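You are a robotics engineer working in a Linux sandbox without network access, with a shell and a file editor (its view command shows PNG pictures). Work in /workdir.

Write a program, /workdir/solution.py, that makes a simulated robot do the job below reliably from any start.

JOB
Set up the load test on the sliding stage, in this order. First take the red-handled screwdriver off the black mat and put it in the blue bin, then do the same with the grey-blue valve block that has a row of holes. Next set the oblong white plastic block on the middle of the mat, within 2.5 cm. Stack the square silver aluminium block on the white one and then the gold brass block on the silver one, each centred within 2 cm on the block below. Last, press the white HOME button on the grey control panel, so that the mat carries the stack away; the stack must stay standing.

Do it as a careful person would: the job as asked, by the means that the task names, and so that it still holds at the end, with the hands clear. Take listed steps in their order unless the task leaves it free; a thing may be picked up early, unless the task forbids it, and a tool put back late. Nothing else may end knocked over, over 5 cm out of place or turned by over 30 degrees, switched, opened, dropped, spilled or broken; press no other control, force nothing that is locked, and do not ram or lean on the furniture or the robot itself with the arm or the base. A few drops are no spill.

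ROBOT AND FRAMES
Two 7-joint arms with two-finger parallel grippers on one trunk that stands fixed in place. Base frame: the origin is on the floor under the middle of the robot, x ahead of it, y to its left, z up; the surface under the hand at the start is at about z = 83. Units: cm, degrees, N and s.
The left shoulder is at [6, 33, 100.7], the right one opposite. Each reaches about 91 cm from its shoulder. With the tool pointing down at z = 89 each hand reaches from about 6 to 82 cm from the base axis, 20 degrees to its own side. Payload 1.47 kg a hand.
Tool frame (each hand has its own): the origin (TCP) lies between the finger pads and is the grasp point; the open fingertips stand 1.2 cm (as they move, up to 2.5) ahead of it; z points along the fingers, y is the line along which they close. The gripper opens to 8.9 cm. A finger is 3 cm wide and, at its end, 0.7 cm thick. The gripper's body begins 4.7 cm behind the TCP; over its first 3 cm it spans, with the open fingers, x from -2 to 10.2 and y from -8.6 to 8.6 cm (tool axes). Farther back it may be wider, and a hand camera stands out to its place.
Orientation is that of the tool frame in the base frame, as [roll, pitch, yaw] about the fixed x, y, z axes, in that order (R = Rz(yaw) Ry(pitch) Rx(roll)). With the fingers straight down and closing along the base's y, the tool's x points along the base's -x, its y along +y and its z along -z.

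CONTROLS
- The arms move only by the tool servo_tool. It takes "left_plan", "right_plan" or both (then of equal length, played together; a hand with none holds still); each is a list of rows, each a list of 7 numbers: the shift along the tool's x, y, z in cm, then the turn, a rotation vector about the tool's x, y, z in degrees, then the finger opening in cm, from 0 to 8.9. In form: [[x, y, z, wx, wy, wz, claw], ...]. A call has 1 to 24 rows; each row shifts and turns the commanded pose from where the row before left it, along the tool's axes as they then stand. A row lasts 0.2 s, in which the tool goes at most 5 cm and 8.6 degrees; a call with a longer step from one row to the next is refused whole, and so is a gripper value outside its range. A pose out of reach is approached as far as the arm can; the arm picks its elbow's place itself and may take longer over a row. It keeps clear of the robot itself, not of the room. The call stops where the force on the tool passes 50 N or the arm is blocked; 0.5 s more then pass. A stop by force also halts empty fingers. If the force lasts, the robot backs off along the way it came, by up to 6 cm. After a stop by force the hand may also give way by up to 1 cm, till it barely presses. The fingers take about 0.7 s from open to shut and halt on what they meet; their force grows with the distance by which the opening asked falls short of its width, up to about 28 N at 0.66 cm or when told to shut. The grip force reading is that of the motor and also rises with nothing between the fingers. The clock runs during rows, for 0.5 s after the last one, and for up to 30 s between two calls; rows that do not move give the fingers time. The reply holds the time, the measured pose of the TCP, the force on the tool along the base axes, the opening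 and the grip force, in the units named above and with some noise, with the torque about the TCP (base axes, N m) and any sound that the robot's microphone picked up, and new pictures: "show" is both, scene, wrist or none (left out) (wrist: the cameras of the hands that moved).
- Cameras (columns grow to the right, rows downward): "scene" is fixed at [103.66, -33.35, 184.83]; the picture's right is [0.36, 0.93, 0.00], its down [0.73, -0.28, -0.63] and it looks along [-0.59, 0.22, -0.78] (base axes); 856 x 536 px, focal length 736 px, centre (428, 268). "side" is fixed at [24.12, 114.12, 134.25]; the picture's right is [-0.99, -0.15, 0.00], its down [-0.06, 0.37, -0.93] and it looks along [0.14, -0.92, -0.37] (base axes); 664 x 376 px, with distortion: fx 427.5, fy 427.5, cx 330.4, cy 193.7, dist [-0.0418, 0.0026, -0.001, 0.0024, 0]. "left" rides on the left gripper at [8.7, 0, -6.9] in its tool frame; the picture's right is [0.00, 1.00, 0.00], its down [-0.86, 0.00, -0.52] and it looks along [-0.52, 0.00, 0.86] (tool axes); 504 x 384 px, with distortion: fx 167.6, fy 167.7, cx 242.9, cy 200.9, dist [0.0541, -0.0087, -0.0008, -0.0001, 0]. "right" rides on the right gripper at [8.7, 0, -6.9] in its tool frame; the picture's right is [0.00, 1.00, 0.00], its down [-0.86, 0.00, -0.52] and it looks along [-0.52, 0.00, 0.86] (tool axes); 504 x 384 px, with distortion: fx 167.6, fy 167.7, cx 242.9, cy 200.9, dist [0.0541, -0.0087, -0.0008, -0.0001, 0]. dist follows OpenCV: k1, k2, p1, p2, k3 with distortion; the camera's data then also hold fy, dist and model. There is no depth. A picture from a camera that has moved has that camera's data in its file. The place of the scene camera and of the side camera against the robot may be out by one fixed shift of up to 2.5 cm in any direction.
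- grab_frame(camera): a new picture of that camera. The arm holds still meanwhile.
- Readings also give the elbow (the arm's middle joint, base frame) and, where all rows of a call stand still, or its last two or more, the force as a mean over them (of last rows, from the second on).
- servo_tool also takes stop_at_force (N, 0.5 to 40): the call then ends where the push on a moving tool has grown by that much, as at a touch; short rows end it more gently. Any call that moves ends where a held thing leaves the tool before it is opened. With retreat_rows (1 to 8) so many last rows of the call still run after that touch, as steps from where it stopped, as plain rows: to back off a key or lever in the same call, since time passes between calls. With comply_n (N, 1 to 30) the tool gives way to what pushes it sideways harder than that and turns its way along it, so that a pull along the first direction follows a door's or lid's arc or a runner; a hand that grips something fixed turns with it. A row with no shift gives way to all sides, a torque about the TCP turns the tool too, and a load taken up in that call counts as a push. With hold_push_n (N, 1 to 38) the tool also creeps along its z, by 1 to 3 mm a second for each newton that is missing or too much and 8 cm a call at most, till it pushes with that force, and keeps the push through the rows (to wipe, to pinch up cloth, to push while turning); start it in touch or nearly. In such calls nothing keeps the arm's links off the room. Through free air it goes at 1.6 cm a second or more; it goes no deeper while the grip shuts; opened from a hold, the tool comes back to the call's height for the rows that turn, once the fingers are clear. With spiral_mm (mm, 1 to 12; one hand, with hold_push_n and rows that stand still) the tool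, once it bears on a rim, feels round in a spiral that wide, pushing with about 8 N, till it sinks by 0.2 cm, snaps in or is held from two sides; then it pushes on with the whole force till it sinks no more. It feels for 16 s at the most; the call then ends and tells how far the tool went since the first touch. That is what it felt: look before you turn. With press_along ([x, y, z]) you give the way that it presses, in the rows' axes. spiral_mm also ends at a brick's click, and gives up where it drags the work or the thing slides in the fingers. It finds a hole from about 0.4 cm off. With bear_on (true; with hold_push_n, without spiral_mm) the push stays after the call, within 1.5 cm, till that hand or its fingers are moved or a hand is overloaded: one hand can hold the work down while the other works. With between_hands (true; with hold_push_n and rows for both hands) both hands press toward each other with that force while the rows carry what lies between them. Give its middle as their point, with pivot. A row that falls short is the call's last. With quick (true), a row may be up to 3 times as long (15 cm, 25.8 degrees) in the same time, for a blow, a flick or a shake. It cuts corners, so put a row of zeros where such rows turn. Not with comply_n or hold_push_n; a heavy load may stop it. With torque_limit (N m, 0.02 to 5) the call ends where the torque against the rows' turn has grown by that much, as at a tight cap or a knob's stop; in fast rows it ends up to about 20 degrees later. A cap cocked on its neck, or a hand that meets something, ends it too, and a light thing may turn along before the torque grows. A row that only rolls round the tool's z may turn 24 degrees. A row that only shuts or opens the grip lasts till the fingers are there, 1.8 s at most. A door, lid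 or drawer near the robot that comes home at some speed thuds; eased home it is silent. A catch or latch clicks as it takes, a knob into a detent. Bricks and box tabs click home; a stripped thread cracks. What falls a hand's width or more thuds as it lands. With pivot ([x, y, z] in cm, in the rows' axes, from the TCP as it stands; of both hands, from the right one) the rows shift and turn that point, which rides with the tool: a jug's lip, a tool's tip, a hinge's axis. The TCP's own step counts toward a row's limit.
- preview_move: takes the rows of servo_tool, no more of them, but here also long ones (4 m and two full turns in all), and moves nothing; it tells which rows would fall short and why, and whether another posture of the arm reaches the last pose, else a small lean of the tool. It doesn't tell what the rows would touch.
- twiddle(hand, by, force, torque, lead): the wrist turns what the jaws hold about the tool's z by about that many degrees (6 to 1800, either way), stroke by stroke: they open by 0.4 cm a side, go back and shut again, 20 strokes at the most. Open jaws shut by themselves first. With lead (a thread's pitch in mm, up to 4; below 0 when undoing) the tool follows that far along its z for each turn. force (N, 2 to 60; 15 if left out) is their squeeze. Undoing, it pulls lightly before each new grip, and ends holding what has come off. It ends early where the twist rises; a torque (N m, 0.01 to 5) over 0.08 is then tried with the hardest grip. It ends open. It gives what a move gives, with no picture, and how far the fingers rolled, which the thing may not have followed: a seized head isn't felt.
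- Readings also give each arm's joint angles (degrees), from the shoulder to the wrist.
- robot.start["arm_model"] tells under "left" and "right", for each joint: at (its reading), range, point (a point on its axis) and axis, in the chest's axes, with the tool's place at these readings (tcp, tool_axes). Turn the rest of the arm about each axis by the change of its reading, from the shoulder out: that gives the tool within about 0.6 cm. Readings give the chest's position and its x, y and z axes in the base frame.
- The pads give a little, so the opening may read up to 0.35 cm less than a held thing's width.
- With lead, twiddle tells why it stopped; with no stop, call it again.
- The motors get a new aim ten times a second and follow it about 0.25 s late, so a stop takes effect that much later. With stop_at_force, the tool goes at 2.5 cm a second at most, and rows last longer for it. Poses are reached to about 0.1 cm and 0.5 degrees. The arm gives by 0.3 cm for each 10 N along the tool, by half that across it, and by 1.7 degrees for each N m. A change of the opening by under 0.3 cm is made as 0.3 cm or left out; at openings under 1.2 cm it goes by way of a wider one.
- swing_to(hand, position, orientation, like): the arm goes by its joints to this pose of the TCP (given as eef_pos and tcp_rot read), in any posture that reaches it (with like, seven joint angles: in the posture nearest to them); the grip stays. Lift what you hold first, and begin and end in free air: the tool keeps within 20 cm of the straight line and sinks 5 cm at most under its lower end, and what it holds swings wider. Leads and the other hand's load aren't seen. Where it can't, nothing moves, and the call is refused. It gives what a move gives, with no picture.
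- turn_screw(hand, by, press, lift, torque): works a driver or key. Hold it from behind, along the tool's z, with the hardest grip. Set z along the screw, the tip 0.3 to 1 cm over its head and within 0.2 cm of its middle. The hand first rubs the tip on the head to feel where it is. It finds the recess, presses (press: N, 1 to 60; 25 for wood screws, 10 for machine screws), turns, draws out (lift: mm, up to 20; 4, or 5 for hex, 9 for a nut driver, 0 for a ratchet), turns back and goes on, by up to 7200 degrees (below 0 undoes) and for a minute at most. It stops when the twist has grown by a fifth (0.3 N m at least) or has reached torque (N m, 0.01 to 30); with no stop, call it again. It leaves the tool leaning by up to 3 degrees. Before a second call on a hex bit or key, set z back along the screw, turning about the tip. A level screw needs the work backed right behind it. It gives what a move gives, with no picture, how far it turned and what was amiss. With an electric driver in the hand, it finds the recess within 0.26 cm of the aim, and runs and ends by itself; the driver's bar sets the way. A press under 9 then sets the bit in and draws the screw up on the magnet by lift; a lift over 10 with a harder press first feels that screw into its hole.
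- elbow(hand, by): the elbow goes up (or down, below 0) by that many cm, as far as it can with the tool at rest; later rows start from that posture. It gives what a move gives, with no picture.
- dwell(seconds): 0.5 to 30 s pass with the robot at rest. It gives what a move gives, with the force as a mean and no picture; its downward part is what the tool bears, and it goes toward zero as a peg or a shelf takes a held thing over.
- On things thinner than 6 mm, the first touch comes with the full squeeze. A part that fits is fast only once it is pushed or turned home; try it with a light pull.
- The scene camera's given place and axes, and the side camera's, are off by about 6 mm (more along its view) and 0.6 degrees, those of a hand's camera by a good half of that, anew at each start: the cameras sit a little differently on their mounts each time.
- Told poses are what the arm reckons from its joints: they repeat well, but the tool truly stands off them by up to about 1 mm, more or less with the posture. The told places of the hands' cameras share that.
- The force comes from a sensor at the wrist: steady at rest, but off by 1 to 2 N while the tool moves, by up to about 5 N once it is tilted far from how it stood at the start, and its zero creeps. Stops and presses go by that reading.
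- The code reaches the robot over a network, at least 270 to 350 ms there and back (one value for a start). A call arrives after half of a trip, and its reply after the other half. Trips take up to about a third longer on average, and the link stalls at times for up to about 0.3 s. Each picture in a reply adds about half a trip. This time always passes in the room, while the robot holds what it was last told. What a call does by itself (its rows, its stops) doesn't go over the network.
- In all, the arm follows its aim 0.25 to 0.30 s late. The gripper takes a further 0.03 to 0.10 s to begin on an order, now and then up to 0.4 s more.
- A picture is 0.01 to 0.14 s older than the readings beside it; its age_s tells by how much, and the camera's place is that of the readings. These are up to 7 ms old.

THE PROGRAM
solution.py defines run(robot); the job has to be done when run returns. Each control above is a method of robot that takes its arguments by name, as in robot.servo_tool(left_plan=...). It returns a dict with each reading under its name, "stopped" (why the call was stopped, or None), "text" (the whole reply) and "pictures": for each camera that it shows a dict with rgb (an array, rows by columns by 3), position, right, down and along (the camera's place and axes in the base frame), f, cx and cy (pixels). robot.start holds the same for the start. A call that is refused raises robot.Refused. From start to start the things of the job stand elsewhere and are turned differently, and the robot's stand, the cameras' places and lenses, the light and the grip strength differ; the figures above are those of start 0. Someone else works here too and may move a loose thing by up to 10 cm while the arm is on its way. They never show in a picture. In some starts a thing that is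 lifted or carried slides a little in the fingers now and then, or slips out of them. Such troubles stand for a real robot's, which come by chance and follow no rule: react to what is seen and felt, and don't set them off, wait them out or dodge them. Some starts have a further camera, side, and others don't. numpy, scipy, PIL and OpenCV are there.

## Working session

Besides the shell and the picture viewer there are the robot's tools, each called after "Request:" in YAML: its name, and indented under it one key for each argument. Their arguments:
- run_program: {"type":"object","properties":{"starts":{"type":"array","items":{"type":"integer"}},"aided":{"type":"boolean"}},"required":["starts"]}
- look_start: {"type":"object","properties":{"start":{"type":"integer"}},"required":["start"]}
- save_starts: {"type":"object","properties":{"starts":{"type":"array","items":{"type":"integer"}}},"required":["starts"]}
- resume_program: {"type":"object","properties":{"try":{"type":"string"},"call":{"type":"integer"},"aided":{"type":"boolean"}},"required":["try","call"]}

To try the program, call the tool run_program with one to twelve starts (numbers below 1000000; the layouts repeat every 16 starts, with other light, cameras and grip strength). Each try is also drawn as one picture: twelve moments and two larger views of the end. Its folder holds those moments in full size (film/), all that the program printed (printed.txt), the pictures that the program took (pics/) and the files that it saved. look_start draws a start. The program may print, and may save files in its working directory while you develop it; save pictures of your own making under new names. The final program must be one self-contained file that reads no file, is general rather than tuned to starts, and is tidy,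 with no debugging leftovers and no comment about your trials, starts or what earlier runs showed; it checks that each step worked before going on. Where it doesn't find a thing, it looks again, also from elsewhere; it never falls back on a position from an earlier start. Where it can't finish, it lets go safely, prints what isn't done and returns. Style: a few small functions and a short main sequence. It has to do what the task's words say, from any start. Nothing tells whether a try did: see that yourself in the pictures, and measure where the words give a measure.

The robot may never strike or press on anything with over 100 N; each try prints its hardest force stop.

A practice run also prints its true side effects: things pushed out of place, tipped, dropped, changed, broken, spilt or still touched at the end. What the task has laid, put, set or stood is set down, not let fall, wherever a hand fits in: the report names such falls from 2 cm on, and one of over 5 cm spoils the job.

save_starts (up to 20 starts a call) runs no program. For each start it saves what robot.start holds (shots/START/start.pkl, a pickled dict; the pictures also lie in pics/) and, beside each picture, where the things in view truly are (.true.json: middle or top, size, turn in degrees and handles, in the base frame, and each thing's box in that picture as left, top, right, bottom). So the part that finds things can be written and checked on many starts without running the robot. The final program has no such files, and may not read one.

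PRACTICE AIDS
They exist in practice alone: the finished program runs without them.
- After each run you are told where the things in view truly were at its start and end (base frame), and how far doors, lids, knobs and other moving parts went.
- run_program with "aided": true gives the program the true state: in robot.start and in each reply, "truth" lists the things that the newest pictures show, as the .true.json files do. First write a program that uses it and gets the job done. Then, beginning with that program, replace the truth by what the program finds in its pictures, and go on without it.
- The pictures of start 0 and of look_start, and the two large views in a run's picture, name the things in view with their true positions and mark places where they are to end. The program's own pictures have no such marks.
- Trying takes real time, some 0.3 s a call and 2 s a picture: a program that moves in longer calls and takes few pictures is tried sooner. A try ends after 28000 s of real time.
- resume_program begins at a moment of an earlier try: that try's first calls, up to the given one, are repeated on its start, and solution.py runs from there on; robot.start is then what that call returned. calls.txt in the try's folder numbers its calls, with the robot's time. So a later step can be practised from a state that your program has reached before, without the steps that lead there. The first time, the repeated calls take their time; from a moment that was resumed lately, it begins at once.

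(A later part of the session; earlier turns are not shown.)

Request:
run_program:
  starts: [725,736,737,738,739,740,741,743,744,745,748,749]
  aided: false

```text
start 725: the program ran to its end; ended at 471 s after 125 calls; force stops 0; side effects: none; picture: runs/023_start725/film.png
truly, at the start (base frame, cm): screwdriver middle [66.5, 11.2, 92.6], turned -90.0 degrees; parts bin middle [48.6, 39.1, 86.7], turned 1.0 degrees; valve block middle [56.5, 13.2, 93.5], turned -90.0 degrees; nylon test block middle [30.4, -4.4, 85.0], turned 143.0 degrees; black mat top [64.5, 21.2, 91.5], turned -90.0 degrees; aluminium test block middle [34.0, 15.2, 85.0], turned -7.0 degrees; brass test block middle [47.5, 3.1, 84.7], turned 89.0 degrees; home button middle [27.0, -42.0, 89.6], slid to -0.0 (shut 0.0, open 0.4); teach button middle [32.0, -33.0, 89.6], slid to -0.0 (shut 0.0, open 0.4); jog left button middle [27.0, -33.0, 89.6], slid to -0.0 (shut 0.0, open 0.4); recall button middle [32.0, -37.5, 89.6], slid to -0.0 (shut 0.0, open 0.4); jog right button middle [27.0, -37.5, 89.6], slid to -0.0 (shut 0.0, open 0.4); 8 mm hex key middle [55.5, -11.0, 83.8], turned -88.0 degrees; reset button middle [32.0, -42.0, 89.6], slid to -0.0 (shut 0.0, open 0.4); hex key holder middle [58.4, -14.6, 84.2], turned -88.0 degrees; 7 mm hex key middle [56.0, -11.9, 83.8], turned -88.0 degrees
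truly, at the end (base frame, cm): screwdriver middle [48.7, 38.2, 84.5], turned -63.0 degrees; parts bin middle [48.6, 39.1, 86.7], turned 1.0 degrees; valve block middle [50.0, 44.1, 85.4], turned -62.0 degrees; nylon test block middle [64.8, 69.3, 93.5], turned 90.0 degrees; black mat top [64.5, 69.2, 91.5], turned -90.0 degrees; aluminium test block middle [64.8, 69.1, 97.5], turned 1.0 degrees; brass test block middle [65.2, 69.3, 101.2], turned 90.0 degrees; home button middle [27.0, -42.0, 89.6], slid to -0.0 (shut 0.0, open 0.4); emergency stop middle [28.0, -53.0, 91.1], slid to 0.0 (shut 0.0, open 0.8); speed selector middle [32.2, -47.2, 90.1], turned to 0.0 degrees (shut 0.0, open 60.0); cycle button middle [27.0, -46.5, 89.6], slid to -0.0 (shut 0.0, open 0.4); reset button middle [32.0, -42.0, 89.6], slid to -0.0 (shut 0.0, open 0.4); stage power switch middle [37.2, -53.0, 90.1], turned to 60.0 degrees (shut 0.0, open 60.0); recall button middle [32.0, -37.5, 89.6], slid to -0.0 (shut 0.0, open 0.4); jog right button middle [27.0, -37.5, 89.6], slid to -0.0 (shut 0.0, open 0.4); teach button middle [32.0, -33.0, 89.6], slid to -0.0 (shut 0.0, open 0.4)
truly, parts that move: home button slides from 0 (shut) to 4 (open) mm: -0 at the start, -0 to 3.2 on the way, -0 at the end; teach button slides from 0 (shut) to 4 (open) mm: -0 at the start, -0 to -0 on the way, -0 at the end; jog left button slides from 0 (shut) to 4 (open) mm: -0 at the start, -0 to -0 on the way, -0 at the end; recall button slides from 0 (shut) to 4 (open) mm: -0 at the start, -0 to -0 on the way, -0 at the end; jog right button slides from 0 (shut) to 4 (open) mm: -0 at the start, -0 to -0 on the way, -0 at the end; reset button slides from 0 (shut) to 4 (open) mm: -0 at the start,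 -0 to -0 on the way, -0 at the end; speed selector turns from 0 (shut) to 60 (open) degrees: 0 at the start, 0 to 0 on the way, 0 at the end; cycle button slides from 0 (shut) to 4 (open) mm: -0 at the start, -0 to -0 on the way, -0 at the end

start 736: the program ran to its end; ended at 469 s after 126 calls; force stops 0; side effects: none; picture: runs/023_start736/film.png
truly, at the start (base frame, cm): screwdriver middle [66.5, 11.2, 92.6], turned -90.0 degrees; parts bin middle [29.0, 50.9, 86.7], turned 14.0 degrees; valve block middle [56.5, 13.2, 93.5], turned -90.0 degrees; nylon test block middle [52.6, -1.0, 85.0], turned -61.0 degrees; black mat top [64.5, 21.2, 91.5], turned -90.0 degrees; aluminium test block middle [34.9, 15.1, 85.0], turned 56.0 degrees; brass test block middle [40.0, 0.1, 84.7], turned 115.0 degrees; home button middle [27.0, -42.0, 89.6], slid to -0.0 (shut 0.0, open 0.4); teach button middle [32.0, -33.0, 89.6], slid to -0.0 (shut 0.0, open 0.4); jog left button middle [27.0, -33.0, 89.6], slid to -0.0 (shut 0.0, open 0.4); recall button middle [32.0, -37.5, 89.6], slid to -0.0 (shut 0.0, open 0.4); 8 mm hex key middle [55.5, -11.0, 83.8], turned -88.0 degrees; jog right button middle [27.0, -37.5, 89.6], slid to -0.0 (shut 0.0, open 0.4); 7 mm hex key middle [56.0, -11.9, 83.8], turned -88.0 degrees; hex key holder middle [58.4, -14.6, 84.2], turned -88.0 degrees; 4 mm hex key middle [58.9, -11.4, 84.8], turned -88.0 degrees
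truly, at the end (base frame, cm): screwdriver middle [29.5, 50.1, 84.5], turned -107.0 degrees; parts bin middle [29.2, 50.9, 86.7], turned 14.0 degrees; valve block middle [27.0, 54.9, 85.4], turned -106.0 degrees; nylon test block middle [64.6, 69.1, 93.5], turned -90.0 degrees; black mat top [64.5, 69.2, 91.5], turned -90.0 degrees; aluminium test block middle [64.7, 68.9, 97.5], turned 90.0 degrees; brass test block middle [64.7, 68.7, 101.2], turned 90.0 degrees; home button middle [27.0, -42.0, 89.6], slid to -0.0 (shut 0.0, open 0.4); emergency stop middle [28.0, -53.0, 91.1], slid to 0.0 (shut 0.0, open 0.8); speed selector middle [32.2, -47.2, 90.1], turned to 0.0 degrees (shut 0.0, open 60.0); cycle button middle [27.0, -46.5, 89.6], slid to -0.0 (shut 0.0, open 0.4); reset button middle [32.0, -42.0, 89.6], slid to -0.0 (shut 0.0, open 0.4); stage power switch middle [37.2, -53.0, 90.1], turned to 60.0 degrees (shut 0.0, open 60.0); recall button middle [32.0, -37.5, 89.6], slid to -0.0 (shut 0.0, open 0.4); jog right button middle [27.0, -37.5, 89.6], slid to -0.0 (shut 0.0, open 0.4); teach button middle [32.0, -33.0, 89.6], slid to -0.0 (shut 0.0, open 0.4)
truly, parts that move: home button slides from 0 (shut) to 4 (open) mm: -0 at the start, -0 to 3.4 on the way, -0 at the end; teach button slides from 0 (shut) to 4 (open) mm: -0 at the start, -0 to -0 on the way, -0 at the end; jog left button slides from 0 (shut) to 4 (open) mm: -0 at the start, -0 to -0 on the way, -0 at the end; recall button slides from 0 (shut) to 4 (open) mm: -0 at the start, -0 to -0 on the way, -0 at the end; jog right button slides from 0 (shut) to 4 (open) mm: -0 at the start, -0 to -0 on the way, -0 at the end; reset button slides from 0 (shut) to 4 (open) mm: -0 at the start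, -0 to -0 on the way, -0 at the end; speed selector turns from 0 (shut) to 60 (open) degrees: 0 at the start, 0 to 0 on the way, 0 at the end; cycle button slides from 0 (shut) to 4 (open) mm: -0 at the start, -0 to -0 on the way, -0 at the end

start 737: the program ran to its end; ended at 448 s after 122 calls; force stops 0; side effects: none; picture: runs/023_start737/film.png
truly, at the start (base frame, cm): screwdriver middle [71.5, 16.2, 92.6], turned -90.0 degrees; parts bin middle [37.4, 50.5, 86.7], turned 105.0 degrees; valve block middle [61.5, 18.2, 93.5], turned -90.0 degrees; nylon test block middle [49.9, 7.3, 85.0], turned 169.0 degrees; black mat top [69.5, 26.2, 91.5], turned -90.0 degrees; aluminium test block middle [29.3, 4.0, 85.0], turned -89.0 degrees; brass test block middle [33.1, 15.5, 84.7], turned -35.0 degrees; home button middle [32.0, -37.0, 89.6], slid to -0.0 (shut 0.0, open 0.4); teach button middle [37.0, -28.0, 89.6], slid to -0.0 (shut 0.0, open 0.4); jog left button middle [32.0, -28.0, 89.6], slid to -0.0 (shut 0.0, open 0.4); recall button middle [37.0, -32.5, 89.6], slid to -0.0 (shut 0.0, open 0.4); jog right button middle [32.0, -32.5, 89.6], slid to -0.0 (shut 0.0, open 0.4); reset button middle [37.0, -37.0, 89.6], slid to -0.0 (shut 0.0, open 0.4); speed selector middle [37.2, -42.2, 90.1], turned to 0.0 degrees (shut 0.0, open 60.0)
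truly, at the end (base frame, cm): screwdriver middle [38.6, 50.6, 84.5], turned -13.0 degrees; parts bin middle [37.4, 50.6, 86.7], turned 105.0 degrees; valve block middle [33.9, 47.8, 85.4], turned 167.0 degrees; nylon test block middle [69.5, 74.1, 93.5], turned 90.0 degrees; black mat top [69.5, 74.2, 91.5], turned -90.0 degrees; aluminium test block middle [69.5, 74.0, 97.5], turned -91.0 degrees; brass test block middle [69.7, 74.0, 101.2], turned 89.0 degrees; home button middle [32.0, -37.0, 89.6], slid to -0.0 (shut 0.0, open 0.4); emergency stop middle [33.0, -48.0, 91.1], slid to 0.0 (shut 0.0, open 0.8); cycle button middle [32.0, -41.5, 89.6], slid to -0.0 (shut 0.0, open 0.4); speed selector middle [37.2, -42.2, 90.1], turned to 0.0 degrees (shut 0.0, open 60.0); stage power switch middle [42.2, -48.0, 90.1], turned to 60.0 degrees (shut 0.0, open 60.0); reset button middle [37.0, -37.0, 89.6], slid to -0.0 (shut 0.0, open 0.4); jog right button middle [32.0, -32.5, 89.6], slid to -0.0 (shut 0.0, open 0.4); recall button middle [37.0, -32.5, 89.6], slid to -0.0 (shut 0.0, open 0.4); stage control panel plug middle [41.7, -69.0, 93.0], turned -90.0 degrees
truly, parts that move: home button slides from 0 (shut) to 4 (open) mm: -0 at the start, -0 to 3.4 on the way, -0 at the end; teach button slides from 0 (shut) to 4 (open) mm: -0 at the start, -0 to -0 on the way, -0 at the end; jog left button slides from 0 (shut) to 4 (open) mm: -0 at the start, -0 to -0 on the way, -0 at the end; recall button slides from 0 (shut) to 4 (open) mm: -0 at the start, -0 to -0 on the way, -0 at the end; jog right button slides from 0 (shut) to 4 (open) mm: -0 at the start, -0 to -0 on the way, -0 at the end; reset button slides from 0 (shut) to 4 (open) mm: -0 at the start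, -0 to -0 on the way, -0 at the end; speed selector turns from 0 (shut) to 60 (open) degrees: 0 at the start, 0 to 0 on the way, 0 at the end; cycle button slides from 0 (shut) to 4 (open) mm: -0 at the start, -0 to -0 on the way, -0 at the end

start 738: the program ran to its end; ended at 472 s after 126 calls; force stops 0; side effects: none; picture: runs/023_start738/film.png
truly, at the start (base frame, cm): screwdriver middle [71.5, 16.2, 92.6], turned -90.0 degrees; parts bin middle [49.5, 52.3, 86.7], turned 121.0 degrees; valve block middle [61.5, 18.2, 93.5], turned -90.0 degrees; nylon test block middle [46.8, 5.0, 85.0], turned 101.0 degrees; black mat top [69.5, 26.2, 91.5], turned -90.0 degrees; aluminium test block middle [53.4, 24.5, 85.0], turned -158.0 degrees; brass test block middle [60.8, 7.8, 84.7], turned 61.0 degrees; home button middle [32.0, -37.0, 89.6], slid to -0.0 (shut 0.0, open 0.4); teach button middle [37.0, -28.0, 89.6], slid to -0.0 (shut 0.0, open 0.4); jog left button middle [32.0, -28.0, 89.6], slid to -0.0 (shut 0.0, open 0.4); recall button middle [37.0, -32.5, 89.6], slid to -0.0 (shut 0.0, open 0.4); jog right button middle [32.0, -32.5, 89.6], slid to -0.0 (shut 0.0, open 0.4); 8 mm hex key middle [60.5, -6.0, 83.8], turned -88.0 degrees; reset button middle [37.0, -37.0, 89.6], slid to -0.0 (shut 0.0, open 0.4); 7 mm hex key middle [61.0, -6.9, 83.8], turned -88.0 degrees; hex key holder middle [63.4, -9.6, 84.2], turned -88.0 degrees
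truly, at the end (base frame, cm): screwdriver middle [49.4, 51.6, 84.5], turned -119.0 degrees; parts bin middle [49.4, 52.5, 86.7], turned 121.0 degrees; valve block middle [45.7, 50.5, 85.4], turned -103.0 degrees; nylon test block middle [69.8, 74.1, 93.5], turned 90.0 degrees; black mat top [69.5, 74.2, 91.5], turned -90.0 degrees; aluminium test block middle [70.1, 73.7, 97.5], turned 90.0 degrees; brass test block middle [69.9, 73.0, 101.2], turned 72.0 degrees; home button middle [32.0, -37.0, 89.6], slid to -0.0 (shut 0.0, open 0.4); emergency stop middle [33.0, -48.0, 91.1], slid to 0.0 (shut 0.0, open 0.8); cycle button middle [32.0, -41.5, 89.6], slid to -0.0 (shut 0.0, open 0.4); speed selector middle [37.2, -42.2, 90.1], turned to 0.0 degrees (shut 0.0, open 60.0); stage power switch middle [42.2, -48.0, 90.1], turned to 60.0 degrees (shut 0.0, open 60.0); reset button middle [37.0, -37.0, 89.6], slid to -0.0 (shut 0.0, open 0.4); jog right button middle [32.0, -32.5, 89.6], slid to -0.0 (shut 0.0, open 0.4); recall button middle [37.0, -32.5, 89.6], slid to -0.0 (shut 0.0, open 0.4); stage control panel plug middle [41.8, -69.0, 93.0], turned -90.0 degrees
truly, parts that move: home button slides from 0 (shut) to 4 (open) mm: -0 at the start, -0 to 3.3 on the way, -0 at the end; teach button slides from 0 (shut) to 4 (open) mm: -0 at the start, -0 to -0 on the way, -0 at the end; jog left button slides from 0 (shut) to 4 (open) mm: -0 at the start, -0 to -0 on the way, -0 at the end; recall button slides from 0 (shut) to 4 (open) mm: -0 at the start, -0 to -0 on the way, -0 at the end; jog right button slides from 0 (shut) to 4 (open) mm: -0 at the start, -0 to -0 on the way, -0 at the end; reset button slides from 0 (shut) to 4 (open) mm: -0 at the start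, -0 to -0 on the way, -0 at the end; speed selector turns from 0 (shut) to 60 (open) degrees: 0 at the start, 0 to 0 on the way, 0 at the end; cycle button slides from 0 (shut) to 4 (open) mm: -0 at the start, -0 to -0 on the way, -0 at the end

start 739: the program ran to its end; ended at 581 s after 140 calls; force stops 0; side effects: none; picture: runs/023_start739/film.png
truly, at the start (base frame, cm): screwdriver middle [66.5, 16.2, 92.6], turned -90.0 degrees; parts bin middle [33.7, 50.4, 86.7], turned 63.0 degrees; valve block middle [56.5, 18.2, 93.5], turned -90.0 degrees; nylon test block middle [42.7, -12.0, 85.0], turned 46.0 degrees; black mat top [64.5, 26.2, 91.5], turned -90.0 degrees; aluminium test block middle [55.6, 27.5, 85.0], turned -86.0 degrees; brass test block middle [34.0, -7.7, 84.7], turned 35.0 degrees; home button middle [27.0, -37.0, 89.6], slid to -0.0 (shut 0.0, open 0.4); teach button middle [32.0, -28.0, 89.6], slid to -0.0 (shut 0.0, open 0.4); jog left button middle [27.0, -28.0, 89.6], slid to -0.0 (shut 0.0, open 0.4); recall button middle [32.0, -32.5, 89.6], slid to -0.0 (shut 0.0, open 0.4); jog right button middle [27.0, -32.5, 89.6], slid to -0.0 (shut 0.0, open 0.4); reset button middle [32.0, -37.0, 89.6], slid to -0.0 (shut 0.0, open 0.4); 8 mm hex key middle [55.5, -6.0, 83.8], turned -88.0 degrees; hex key holder middle [58.4, -9.6, 84.2], turned -88.0 degrees; 7 mm hex key middle [56.0, -6.9, 83.8], turned -88.0 degrees
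truly, at the end (base frame, cm): screwdriver middle [33.6, 48.8, 84.5], turned -51.0 degrees; parts bin middle [33.7, 50.4, 86.7], turned 63.0 degrees; valve block middle [38.1, 49.8, 85.4], turned -59.0 degrees; nylon test block middle [64.9, 74.4, 93.5], turned 90.0 degrees; black mat top [64.5, 74.2, 91.5], turned -90.0 degrees; aluminium test block middle [64.9, 74.2, 97.5], turned -90.0 degrees; brass test block middle [65.2, 74.3, 101.2], turned 90.0 degrees; home button middle [27.0, -37.0, 89.6], slid to -0.0 (shut 0.0, open 0.4); emergency stop middle [28.0, -48.0, 91.1], slid to 0.0 (shut 0.0, open 0.8); speed selector middle [32.2, -42.2, 90.1], turned to 0.0 degrees (shut 0.0, open 60.0); stage power switch middle [37.2, -48.0, 90.1], turned to 60.0 degrees (shut 0.0, open 60.0); cycle button middle [27.0, -41.5, 89.6], slid to -0.0 (shut 0.0, open 0.4); reset button middle [32.0, -37.0, 89.6], slid to -0.0 (shut 0.0, open 0.4); recall button middle [32.0, -32.5, 89.6], slid to -0.0 (shut 0.0, open 0.4); jog right button middle [27.0, -32.5, 89.6], slid to -0.0 (shut 0.0, open 0.4); stage control panel plug middle [36.8, -69.0, 93.0], turned -90.0 degrees
truly, parts that move: home button slides from 0 (shut) to 4 (open) mm: -0 at the start, -0 to 3.3 on the way, -0 at the end; teach button slides from 0 (shut) to 4 (open) mm: -0 at the start, -0 to -0 on the way, -0 at the end; jog left button slides from 0 (shut) to 4 (open) mm: -0 at the start, -0 to -0 on the way, -0 at the end; recall button slides from 0 (shut) to 4 (open) mm: -0 at the start, -0 to -0 on the way, -0 at the end; jog right button slides from 0 (shut) to 4 (open) mm: -0 at the start, -0 to -0 on the way, -0 at the end; reset button slides from 0 (shut) to 4 (open) mm: -0 at the start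, -0 to -0 on the way, -0 at the end; speed selector turns from 0 (shut) to 60 (open) degrees: 0 at the start, 0 to 0 on the way, 0 at the end; cycle button slides from 0 (shut) to 4 (open) mm: -0 at the start, -0 to -0 on the way, -0 at the end

start 740: the program ran to its end; ended at 456 s after 121 calls; force stops 0; side effects: none; picture: runs/023_start740/film.png
truly, at the start (base frame, cm): screwdriver middle [66.5, 16.2, 92.6], turned -90.0 degrees; parts bin middle [43.4, 49.7, 86.7], turned -20.0 degrees; valve block middle [56.5, 18.2, 93.5], turned -90.0 degrees; nylon test block middle [22.9, -12.4, 85.0], turned -87.0 degrees; black mat top [64.5, 26.2, 91.5], turned -90.0 degrees; aluminium test block middle [31.5, -2.1, 85.0], turned -23.0 degrees; brass test block middle [29.3, 7.6, 84.7], turned -68.0 degrees; home button middle [27.0, -37.0, 89.6], slid to -0.0 (shut 0.0, open 0.4); teach button middle [32.0, -28.0, 89.6], slid to -0.0 (shut 0.0, open 0.4); jog left button middle [27.0, -28.0, 89.6], slid to -0.0 (shut 0.0, open 0.4); recall button middle [32.0, -32.5, 89.6], slid to -0.0 (shut 0.0, open 0.4); jog right button middle [27.0, -32.5, 89.6], slid to -0.0 (shut 0.0, open 0.4); reset button middle [32.0, -37.0, 89.6], slid to -0.0 (shut 0.0, open 0.4); speed selector middle [32.2, -42.2, 90.1], turned to 0.0 degrees (shut 0.0, open 60.0); 8 mm hex key middle [55.5, -6.0, 83.8], turned -88.0 degrees; hex key holder middle [58.4, -9.6, 84.2], turned -88.0 degrees
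truly, at the end (base frame, cm): screwdriver middle [43.8, 49.1, 84.5], turned -82.0 degrees; parts bin middle [43.4, 49.7, 86.7], turned -20.0 degrees; valve block middle [41.8, 45.9, 85.4], turned -69.0 degrees; nylon test block middle [64.7, 74.4, 93.5], turned -90.0 degrees; aluminium test block middle [64.8, 74.2, 97.5], turned -90.0 degrees; brass test block middle [64.9, 73.9, 101.2], turned 0.0 degrees; home button middle [27.0, -37.0, 89.6], slid to -0.0 (shut 0.0, open 0.4); emergency stop middle [28.0, -48.0, 91.1], slid to 0.0 (shut 0.0, open 0.8); speed selector middle [32.2, -42.2, 90.1], turned to 0.0 degrees (shut 0.0, open 60.0); stage power switch middle [37.2, -48.0, 90.1], turned to 60.0 degrees (shut 0.0, open 60.0); cycle button middle [27.0, -41.5, 89.6], slid to -0.0 (shut 0.0, open 0.4); reset button middle [32.0, -37.0, 89.6], slid to -0.0 (shut 0.0, open 0.4); recall button middle [32.0, -32.5, 89.6], slid to -0.0 (shut 0.0, open 0.4); jog right button middle [27.0, -32.5, 89.6], slid to -0.0 (shut 0.0, open 0.4); stage control panel plug middle [36.8, -69.0, 93.0], turned -90.0 degrees; teach button middle [32.0, -28.0, 89.6], slid to -0.0 (shut 0.0, open 0.4)
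truly, parts that move: home button slides from 0 (shut) to 4 (open) mm: -0 at the start, -0 to 3.2 on the way, -0 at the end; teach button slides from 0 (shut) to 4 (open) mm: -0 at the start, -0 to -0 on the way, -0 at the end; jog left button slides from 0 (shut) to 4 (open) mm: -0 at the start, -0 to -0 on the way, -0 at the end; recall button slides from 0 (shut) to 4 (open) mm: -0 at the start, -0 to -0 on the way, -0 at the end; jog right button slides from 0 (shut) to 4 (open) mm: -0 at the start, -0 to -0 on the way, -0 at the end; reset button slides from 0 (shut) to 4 (open) mm: -0 at the start, -0 to -0 on the way, -0 at the end; speed selector turns from 0 (shut) to 60 (open) degrees: 0 at the start, 0 to 0 on the way, 0 at the end; cycle button slides from 0 (shut) to 4 (open) mm: -0 at the start, -0 to -0 on the way, -0 at the end

start 741: the program ran to its end; ended at 456 s after 123 calls; force stops 0; side effects: none; picture: runs/023_start741/film.png
truly, at the start (base frame, cm): screwdriver middle [66.5, 11.2, 92.6], turned -90.0 degrees; parts bin middle [48.6, 39.1, 86.7], turned 1.0 degrees; valve block middle [56.5, 13.2, 93.5], turned -90.0 degrees; nylon test block middle [30.4, -4.4, 85.0], turned 143.0 degrees; black mat top [64.5, 21.2, 91.5], turned -90.0 degrees; aluminium test block middle [34.0, 15.2, 85.0], turned -7.0 degrees; brass test block middle [47.5, 3.1, 84.7], turned 89.0 degrees; home button middle [27.0, -42.0, 89.6], slid to -0.0 (shut 0.0, open 0.4); teach button middle [32.0, -33.0, 89.6], slid to -0.0 (shut 0.0, open 0.4); jog left button middle [27.0, -33.0, 89.6], slid to -0.0 (shut 0.0, open 0.4); recall button middle [32.0, -37.5, 89.6], slid to -0.0 (shut 0.0, open 0.4); jog right button middle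 [27.0, -37.5, 89.6], slid to -0.0 (shut 0.0, open 0.4)
truly, at the end (base frame, cm): screwdriver middle [48.9, 38.2, 84.5], turned -62.0 degrees; parts bin middle [48.5, 39.1, 86.7], turned 1.0 degrees; valve block middle [50.1, 43.9, 85.4], turned -62.0 degrees; nylon test block middle [64.7, 69.0, 93.5], turned 90.0 degrees; black mat top [64.5, 69.2, 91.5], turned -90.0 degrees; aluminium test block middle [64.8, 68.7, 97.5], turned -90.0 degrees; brass test block middle [64.9, 68.4, 101.2], turned 180.0 degrees; home button middle [27.0, -42.0, 89.6], slid to -0.0 (shut 0.0, open 0.4); emergency stop middle [28.0, -53.0, 91.1], slid to 0.0 (shut 0.0, open 0.8); speed selector middle [32.2, -47.2, 90.1], turned to 0.0 degrees (shut 0.0, open 60.0); cycle button middle [27.0, -46.5, 89.6], slid to -0.0 (shut 0.0, open 0.4); reset button middle [32.0, -42.0, 89.6], slid to -0.0 (shut 0.0, open 0.4); stage power switch middle [37.2, -53.0, 90.1], turned to 60.0 degrees (shut 0.0, open 60.0); recall button middle [32.0, -37.5, 89.6], slid to -0.0 (shut 0.0, open 0.4); jog right button middle [27.0, -37.5, 89.6], slid to -0.0 (shut 0.0, open 0.4); teach button middle [32.0, -33.0, 89.6], slid to -0.0 (shut 0.0, open 0.4)
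truly, parts that move: home button slides from 0 (shut) to 4 (open) mm: -0 at the start, -0 to 3.3 on the way, -0 at the end; teach button slides from 0 (shut) to 4 (open) mm: -0 at the start, -0 to -0 on the way, -0 at the end; jog left button slides from 0 (shut) to 4 (open) mm: -0 at the start, -0 to -0 on the way, -0 at the end; recall button slides from 0 (shut) to 4 (open) mm: -0 at the start, -0 to -0 on the way, -0 at the end; jog right button slides from 0 (shut) to 4 (open) mm: -0 at the start, -0 to -0 on the way, -0 at the end; reset button slides from 0 (shut) to 4 (open) mm: -0 at the start, -0 to -0 on the way, -0 at the end; speed selector turns from 0 (shut) to 60 (open) degrees: 0 at the start, 0 to 0 on the way, 0 at the end; cycle button slides from 0 (shut) to 4 (open) mm: -0 at the start, -0 to -0 on the way, -0 at the end

start 743: the program ran to its end; ended at 471 s after 123 calls; force stops 0; side effects: none; picture: runs/023_start743/film.png
truly, at the start (base frame, cm): screwdriver middle [66.5, 16.2, 92.6], turned -90.0 degrees; parts bin middle [43.3, 41.4, 86.7], turned -84.0 degrees; valve block middle [56.5, 18.2, 93.5], turned -90.0 degrees; nylon test block middle [42.1, -21.7, 85.0], turned -56.0 degrees; black mat top [64.5, 26.2, 91.5], turned -90.0 degrees; aluminium test block middle [49.7, 12.8, 85.0], turned -161.0 degrees; brass test block middle [30.4, -7.3, 84.7], turned -121.0 degrees; home button middle [27.0, -37.0, 89.6], slid to -0.0 (shut 0.0, open 0.4); teach button middle [32.0, -28.0, 89.6], slid to -0.0 (shut 0.0, open 0.4); jog left button middle [27.0, -28.0, 89.6], slid to -0.0 (shut 0.0, open 0.4); recall button middle [32.0, -32.5, 89.6], slid to -0.0 (shut 0.0, open 0.4); jog right button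 middle [27.0, -32.5, 89.6], slid to -0.0 (shut 0.0, open 0.4); reset button middle [32.0, -37.0, 89.6], slid to -0.0 (shut 0.0, open 0.4); 8 mm hex key middle [55.5, -6.0, 83.8], turned -88.0 degrees; hex key holder middle [58.4, -9.6, 84.2], turned -88.0 degrees; 7 mm hex key middle [56.0, -6.9, 83.8], turned -88.0 degrees
truly, at the end (base frame, cm): screwdriver middle [44.2, 41.4, 84.5], turned 33.0 degrees; parts bin middle [43.3, 41.3, 86.7], turned -84.0 degrees; valve block middle [38.7, 42.2, 85.4], turned -146.0 degrees; nylon test block middle [64.8, 74.4, 93.5], turned -90.0 degrees; black mat top [64.5, 74.2, 91.5], turned -90.0 degrees; aluminium test block middle [64.8, 74.3, 97.5], turned -91.0 degrees; brass test block middle [64.9, 73.9, 101.2], turned -90.0 degrees; home button middle [27.0, -37.0, 89.6], slid to -0.0 (shut 0.0, open 0.4); emergency stop middle [28.0, -48.0, 91.1], slid to 0.0 (shut 0.0, open 0.8); speed selector middle [32.2, -42.2, 90.1], turned to 0.0 degrees (shut 0.0, open 60.0); stage power switch middle [37.2, -48.0, 90.1], turned to 60.0 degrees (shut 0.0, open 60.0); cycle button middle [27.0, -41.5, 89.6], slid to -0.0 (shut 0.0, open 0.4); reset button middle [32.0, -37.0, 89.6], slid to -0.0 (shut 0.0, open 0.4); recall button middle [32.0, -32.5, 89.6], slid to -0.0 (shut 0.0, open 0.4); jog right button middle [27.0, -32.5, 89.6], slid to -0.0 (shut 0.0, open 0.4); stage control panel plug middle [36.7, -69.0, 93.0], turned -90.0 degrees
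truly, parts that move: home button slides from 0 (shut) to 4 (open) mm: -0 at the start, -0 to 3.3 on the way, -0 at the end; teach button slides from 0 (shut) to 4 (open) mm: -0 at the start, -0 to -0 on the way, -0 at the end; jog left button slides from 0 (shut) to 4 (open) mm: -0 at the start, -0 to -0 on the way, -0 at the end; recall button slides from 0 (shut) to 4 (open) mm: -0 at the start, -0 to -0 on the way, -0 at the end; jog right button slides from 0 (shut) to 4 (open) mm: -0 at the start, -0 to -0 on the way, -0 at the end; reset button slides from 0 (shut) to 4 (open) mm: -0 at the start, -0 to -0 on the way, -0 at the end; speed selector turns from 0 (shut) to 60 (open) degrees: 0 at the start, 0 to 0 on the way, 0 at the end; cycle button slides from 0 (shut) to 4 (open) mm: -0 at the start, -0 to -0 on the way, -0 at the end

start 744: the program ran to its end; ended at 538 s after 139 calls; force stops 0; side effects: none; picture: runs/023_start744/film.png
truly, at the start (base frame, cm): screwdriver middle [66.5, 16.2, 92.6], turned -90.0 degrees; parts bin middle [44.8, 27.8, 86.7], turned -108.0 degrees; valve block middle [56.5, 18.2, 93.5], turned -90.0 degrees; nylon test block middle [24.9, -15.4, 85.0], turned 50.0 degrees; black mat top [64.5, 26.2, 91.5], turned -90.0 degrees; aluminium test block middle [49.0, 5.2, 85.0], turned -59.0 degrees; brass test block middle [36.1, -17.6, 84.7], turned -121.0 degrees; home button middle [27.0, -37.0, 89.6], slid to -0.0 (shut 0.0, open 0.4); teach button middle [32.0, -28.0, 89.6], slid to -0.0 (shut 0.0, open 0.4); jog left button middle [27.0, -28.0, 89.6], slid to -0.0 (shut 0.0, open 0.4); recall button middle [32.0, -32.5, 89.6], slid to -0.0 (shut 0.0, open 0.4); jog right button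 middle [27.0, -32.5, 89.6], slid to -0.0 (shut 0.0, open 0.4); reset button middle [32.0, -37.0, 89.6], slid to -0.0 (shut 0.0, open 0.4); speed selector middle [32.2, -42.2, 90.1], turned to 0.0 degrees (shut 0.0, open 60.0); cycle button middle [27.0, -41.5, 89.6], slid to -0.0 (shut 0.0, open 0.4); emergency stop middle [28.0, -48.0, 91.1], slid to 0.0 (shut 0.0, open 0.8)
truly, at the end (base frame, cm): screwdriver middle [45.6, 28.0, 84.5], turned -43.0 degrees; parts bin middle [44.9, 28.0, 86.7], turned -108.0 degrees; valve block middle [40.6, 27.5, 85.4], turned 134.0 degrees; nylon test block middle [64.4, 74.3, 93.5], turned 90.0 degrees; aluminium test block middle [64.4, 74.4, 97.5], turned 0.0 degrees; brass test block middle [64.3, 74.5, 101.2], turned -90.0 degrees; home button middle [27.0, -37.0, 89.6], slid to -0.0 (shut 0.0, open 0.4); emergency stop middle [28.0, -48.0, 91.1], slid to 0.0 (shut 0.0, open 0.8); speed selector middle [32.2, -42.2, 90.1], turned to 0.0 degrees (shut 0.0, open 60.0); stage power switch middle [37.2, -48.0, 90.1], turned to 60.0 degrees (shut 0.0, open 60.0); cycle button middle [27.0, -41.5, 89.6], slid to -0.0 (shut 0.0, open 0.4); reset button middle [32.0, -37.0, 89.6], slid to -0.0 (shut 0.0, open 0.4); recall button middle [32.0, -32.5, 89.6], slid to -0.0 (shut 0.0, open 0.4); jog right button middle [27.0, -32.5, 89.6], slid to -0.0 (shut 0.0, open 0.4); stage control panel plug middle [36.7, -69.0, 93.0], turned -90.0 degrees; teach button middle [32.0, -28.0, 89.6], slid to -0.0 (shut 0.0, open 0.4)
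truly, parts that move: home button slides from 0 (shut) to 4 (open) mm: -0 at the start, -0 to 3.3 on the way, -0 at the end; teach button slides from 0 (shut) to 4 (open) mm: -0 at the start, -0 to -0 on the way, -0 at the end; jog left button slides from 0 (shut) to 4 (open) mm: -0 at the start, -0 to -0 on the way, -0 at the end; recall button slides from 0 (shut) to 4 (open) mm: -0 at the start, -0 to -0 on the way, -0 at the end; jog right button slides from 0 (shut) to 4 (open) mm: -0 at the start, -0 to -0 on the way, -0 at the end; reset button slides from 0 (shut) to 4 (open) mm: -0 at the start, -0 to -0 on the way, -0 at the end; speed selector turns from 0 (shut) to 60 (open) degrees: 0 at the start, 0 to 0 on the way, 0 at the end; cycle button slides from 0 (shut) to 4 (open) mm: -0 at the start, -0 to -0 on the way, -0 at the end
Looking again: the fingers did not close on the white

start 745: the program ran to its end; ended at 589 s after 147 calls; force stops 0; side effects: none; picture: runs/023_start745/film.png
truly, at the start (base frame, cm): screwdriver middle [71.5, 21.2, 92.6], turned -90.0 degrees; parts bin middle [49.9, 39.2, 86.7], turned 172.0 degrees; valve block middle [61.5, 23.2, 93.5], turned -90.0 degrees; nylon test block middle [28.2, -7.5, 85.0], turned 67.0 degrees; black mat top [69.5, 31.2, 91.5], turned -90.0 degrees; aluminium test block middle [48.6, 1.7, 85.0], turned 86.0 degrees; brass test block middle [57.9, 10.6, 84.7], turned -20.0 degrees; home button middle [32.0, -32.0, 89.6], slid to -0.0 (shut 0.0, open 0.4); teach button middle [37.0, -23.0, 89.6], slid to -0.0 (shut 0.0, open 0.4); jog left button middle [32.0, -23.0, 89.6], slid to -0.0 (shut 0.0, open 0.4); recall button middle [37.0, -27.5, 89.6],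 slid to -0.0 (shut 0.0, open 0.4); jog right button middle [32.0, -27.5, 89.6], slid to -0.0 (shut 0.0, open 0.4); reset button middle [37.0, -32.0, 89.6], slid to -0.0 (shut 0.0, open 0.4); speed selector middle [37.2, -37.2, 90.1], turned to 0.0 degrees (shut 0.0, open 60.0); cycle button middle [32.0, -36.5, 89.6], slid to -0.0 (shut 0.0, open 0.4); 8 mm hex key middle [60.5, -1.0, 83.8], turned -88.0 degrees
truly, at the end (base frame, cm): screwdriver middle [50.3, 39.5, 84.4], turned 48.0 degrees; parts bin middle [49.8, 39.2, 86.7], turned 172.0 degrees; valve block middle [49.7, 42.4, 86.1], turned -12.0 degrees; nylon test block middle [69.8, 79.6, 93.5], turned 89.0 degrees; black mat top [69.5, 79.2, 91.5], turned -90.0 degrees; aluminium test block middle [70.0, 79.6, 97.5], turned 91.0 degrees; brass test block middle [70.5, 79.7, 101.2], turned -90.0 degrees; home button middle [32.0, -32.0, 89.6], slid to -0.0 (shut 0.0, open 0.4); emergency stop middle [33.0, -43.0, 91.1], slid to 0.0 (shut 0.0, open 0.8); cycle button middle [32.0, -36.5, 89.6], slid to -0.0 (shut 0.0, open 0.4); speed selector middle [37.2, -37.2, 90.1], turned to 0.0 degrees (shut 0.0, open 60.0); stage power switch middle [42.2, -43.0, 90.1], turned to 60.0 degrees (shut 0.0, open 60.0); stage control panel plug middle [41.7, -64.0, 93.0], turned -90.0 degrees; reset button middle [37.0, -32.0, 89.6], slid to -0.0 (shut 0.0, open 0.4); jog right button middle [32.0, -27.5, 89.6], slid to -0.0 (shut 0.0, open 0.4); stage control panel cord middle [37.1, -57.8, 84.4]
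truly, parts that move: home button slides from 0 (shut) to 4 (open) mm: -0 at the start, -0 to 3.4 on the way, -0 at the end; teach button slides from 0 (shut) to 4 (open) mm: -0 at the start, -0 to -0 on the way, -0 at the end; jog left button slides from 0 (shut) to 4 (open) mm: -0 at the start, -0 to -0 on the way, -0 at the end; recall button slides from 0 (shut) to 4 (open) mm: -0 at the start, -0 to -0 on the way, -0 at the end; jog right button slides from 0 (shut) to 4 (open) mm: -0 at the start, -0 to -0 on the way, -0 at the end; reset button slides from 0 (shut) to 4 (open) mm: -0 at the start, -0 to -0 on the way, -0 at the end; speed selector turns from 0 (shut) to 60 (open) degrees: 0 at the start, 0 to 0 on the way, 0 at the end; cycle button slides from 0 (shut) to 4 (open) mm: -0 at the start, -0 to -0 on the way, -0 at the end
Looking again: the screwdriver did not come to rest where it should

start 748: the program ran to its end; ended at 463 s after 125 calls; force stops 0; side effects: none; picture: runs/023_start748/film.png
truly, at the start (base frame, cm): screwdriver middle [71.5, 11.2, 92.6], turned -90.0 degrees; parts bin middle [51.1, 42.3, 86.7], turned -136.0 degrees; valve block middle [61.5, 13.2, 93.5], turned -90.0 degrees; nylon test block middle [52.0, -28.6, 85.0], turned 12.0 degrees; black mat top [69.5, 21.2, 91.5], turned -90.0 degrees; aluminium test block middle [46.8, -8.8, 85.0], turned -146.0 degrees; brass test block middle [43.1, 12.1, 84.7], turned 76.0 degrees; home button middle [32.0, -42.0, 89.6], slid to -0.0 (shut 0.0, open 0.4); jog left button middle [32.0, -33.0, 89.6], slid to -0.0 (shut 0.0, open 0.4); teach button middle [37.0, -33.0, 89.6], slid to -0.0 (shut 0.0, open 0.4); jog right button middle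 [32.0, -37.5, 89.6], slid to -0.0 (shut 0.0, open 0.4); recall button middle [37.0, -37.5, 89.6], slid to -0.0 (shut 0.0, open 0.4); reset button middle [37.0, -42.0, 89.6], slid to -0.0 (shut 0.0, open 0.4); cycle button middle [32.0, -46.5, 89.6], slid to -0.0 (shut 0.0, open 0.4); speed selector middle [37.2, -47.2, 90.1], turned to 0.0 degrees (shut 0.0, open 60.0); emergency stop middle [33.0, -53.0, 91.1], slid to 0.0 (shut 0.0, open 0.8)
truly, at the end (base frame, cm): screwdriver middle [51.8, 41.7, 84.5], turned -15.0 degrees; parts bin middle [51.0, 42.2, 86.7], turned -136.0 degrees; valve block middle [49.4, 46.3, 85.4], turned -17.0 degrees; nylon test block middle [69.5, 69.7, 93.5], turned 90.0 degrees; black mat top [69.5, 69.2, 91.5], turned -90.0 degrees; aluminium test block middle [69.5, 69.8, 97.5], turned -180.0 degrees; brass test block middle [69.8, 69.8, 101.2], turned 180.0 degrees; home button middle [32.0, -42.0, 89.6], slid to -0.0 (shut 0.0, open 0.4); emergency stop middle [33.0, -53.0, 91.1], slid to 0.0 (shut 0.0, open 0.8); cycle button middle [32.0, -46.5, 89.6], slid to -0.0 (shut 0.0, open 0.4); speed selector middle [37.2, -47.2, 90.1], turned to 0.0 degrees (shut 0.0, open 60.0); reset button middle [37.0, -42.0, 89.6], slid to -0.0 (shut 0.0, open 0.4); jog right button middle [32.0, -37.5, 89.6], slid to -0.0 (shut 0.0, open 0.4); stage power switch middle [42.2, -53.0, 90.1], turned to 60.0 degrees (shut 0.0, open 60.0); recall button middle [37.0, -37.5, 89.6], slid to -0.0 (shut 0.0, open 0.4); jog left button middle [32.0, -33.0, 89.6], slid to -0.0 (shut 0.0, open 0.4)
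truly, parts that move: home button slides from 0 (shut) to 4 (open) mm: -0 at the start, -0 to 3.3 on the way, -0 at the end; jog left button slides from 0 (shut) to 4 (open) mm: -0 at the start, -0 to -0 on the way, -0 at the end; teach button slides from 0 (shut) to 4 (open) mm: -0 at the start, -0 to -0 on the way, -0 at the end; jog right button slides from 0 (shut) to 4 (open) mm: -0 at the start, -0 to -0 on the way, -0 at the end; recall button slides from 0 (shut) to 4 (open) mm: -0 at the start, -0 to -0 on the way, -0 at the end; reset button slides from 0 (shut) to 4 (open) mm: -0 at the start, -0 to -0 on the way, -0 at the end; cycle button slides from 0 (shut) to 4 (open) mm: -0 at the start, -0 to -0 on the way, -0 at the end; speed selector turns from 0 (shut) to 60 (open) degrees: 0 at the start, 0 to 0 on the way, 0 at the end

start 749: the program ran to its end; ended at 527 s after 143 calls; force stops 0; side effects: none; picture: runs/023_start749/film.png
truly, at the start (base frame, cm): screwdriver middle [66.5, 21.2, 92.6], turned -90.0 degrees; parts bin middle [30.0, 47.2, 86.7], turned -37.0 degrees; valve block middle [56.5, 23.2, 93.5], turned -90.0 degrees; nylon test block middle [30.9, -15.2, 85.0], turned -90.0 degrees; black mat top [64.5, 31.2, 91.5], turned -90.0 degrees; aluminium test block middle [37.7, 2.6, 85.0], turned 64.0 degrees; brass test block middle [65.8, 9.6, 84.7], turned -72.0 degrees; home button middle [27.0, -32.0, 89.6], slid to -0.0 (shut 0.0, open 0.4); teach button middle [32.0, -23.0, 89.6], slid to -0.0 (shut 0.0, open 0.4); jog left button middle [27.0, -23.0, 89.6], slid to -0.0 (shut 0.0, open 0.4); recall button middle [32.0, -27.5, 89.6], slid to -0.0 (shut 0.0, open 0.4); jog right button middle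 [27.0, -27.5, 89.6], slid to -0.0 (shut 0.0, open 0.4); reset button middle [32.0, -32.0, 89.6], slid to -0.0 (shut 0.0, open 0.4); speed selector middle [32.2, -37.2, 90.1], turned to 0.0 degrees (shut 0.0, open 60.0); cycle button middle [27.0, -36.5, 89.6], slid to -0.0 (shut 0.0, open 0.4); stage power switch middle [37.2, -43.0, 90.1], turned to 60.0 degrees (shut 0.0, open 60.0)
truly, at the end (base frame, cm): screwdriver middle [29.8, 47.2, 84.5], turned -155.0 degrees; parts bin middle [30.1, 47.1, 86.7], turned -37.0 degrees; valve block middle [28.9, 43.2, 85.4], turned -156.0 degrees; nylon test block middle [64.9, 79.5, 93.5], turned -89.0 degrees; black mat top [64.5, 79.2, 91.5], turned -90.0 degrees; aluminium test block middle [65.0, 79.2, 97.5], turned 0.0 degrees; brass test block middle [65.1, 79.4, 101.2], turned 90.0 degrees; home button middle [27.0, -32.0, 89.6], slid to -0.0 (shut 0.0, open 0.4); emergency stop middle [28.0, -43.0, 91.1], slid to 0.0 (shut 0.0, open 0.8); stage power switch middle [37.2, -43.0, 90.1], turned to 60.0 degrees (shut 0.0, open 60.0); speed selector middle [32.2, -37.2, 90.1], turned to 0.0 degrees (shut 0.0, open 60.0); stage control panel plug middle [36.7, -64.0, 93.0], turned -90.0 degrees; cycle button middle [27.0, -36.5, 89.6], slid to -0.0 (shut 0.0, open 0.4); reset button middle [32.0, -32.0, 89.6], slid to -0.0 (shut 0.0, open 0.4); stage control panel cord middle [32.1, -57.8, 84.4]; recall button middle [32.0, -27.5, 89.6], slid to -0.0 (shut 0.0, open 0.4)
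truly, parts that move: home button slides from 0 (shut) to 4 (open) mm: -0 at the start, -0 to 3.4 on the way, -0 at the end; teach button slides from 0 (shut) to 4 (open) mm: -0 at the start, -0 to -0 on the way, -0 at the end; jog left button slides from 0 (shut) to 4 (open) mm: -0 at the start, -0 to -0 on the way, -0 at the end; recall button slides from 0 (shut) to 4 (open) mm: -0 at the start, -0 to -0 on the way, -0 at the end; jog right button slides from 0 (shut) to 4 (open) mm: -0 at the start, -0 to -0 on the way, -0 at the end; reset button slides from 0 (shut) to 4 (open) mm: -0 at the start, -0 to -0 on the way, -0 at the end; speed selector turns from 0 (shut) to 60 (open) degrees: 0 at the start, 0 to 0 on the way, 0 at the end; cycle button slides from 0 (shut) to 4 (open) mm: -0 at the start, -0 to -0 on the way, -0 at the end
Looking again: a pose was out of reach
```

```bash
cd /workdir/dev; python3 - <<'EOF'
import cv2,numpy as np
ims=[cv2.imread(f'/workdir/runs/023_start{s}/film.png')[:600] for s in (744,745,749)]
cv2.imwrite('z.png',np.vstack(ims))
EOF
```

```text
(no output)
```

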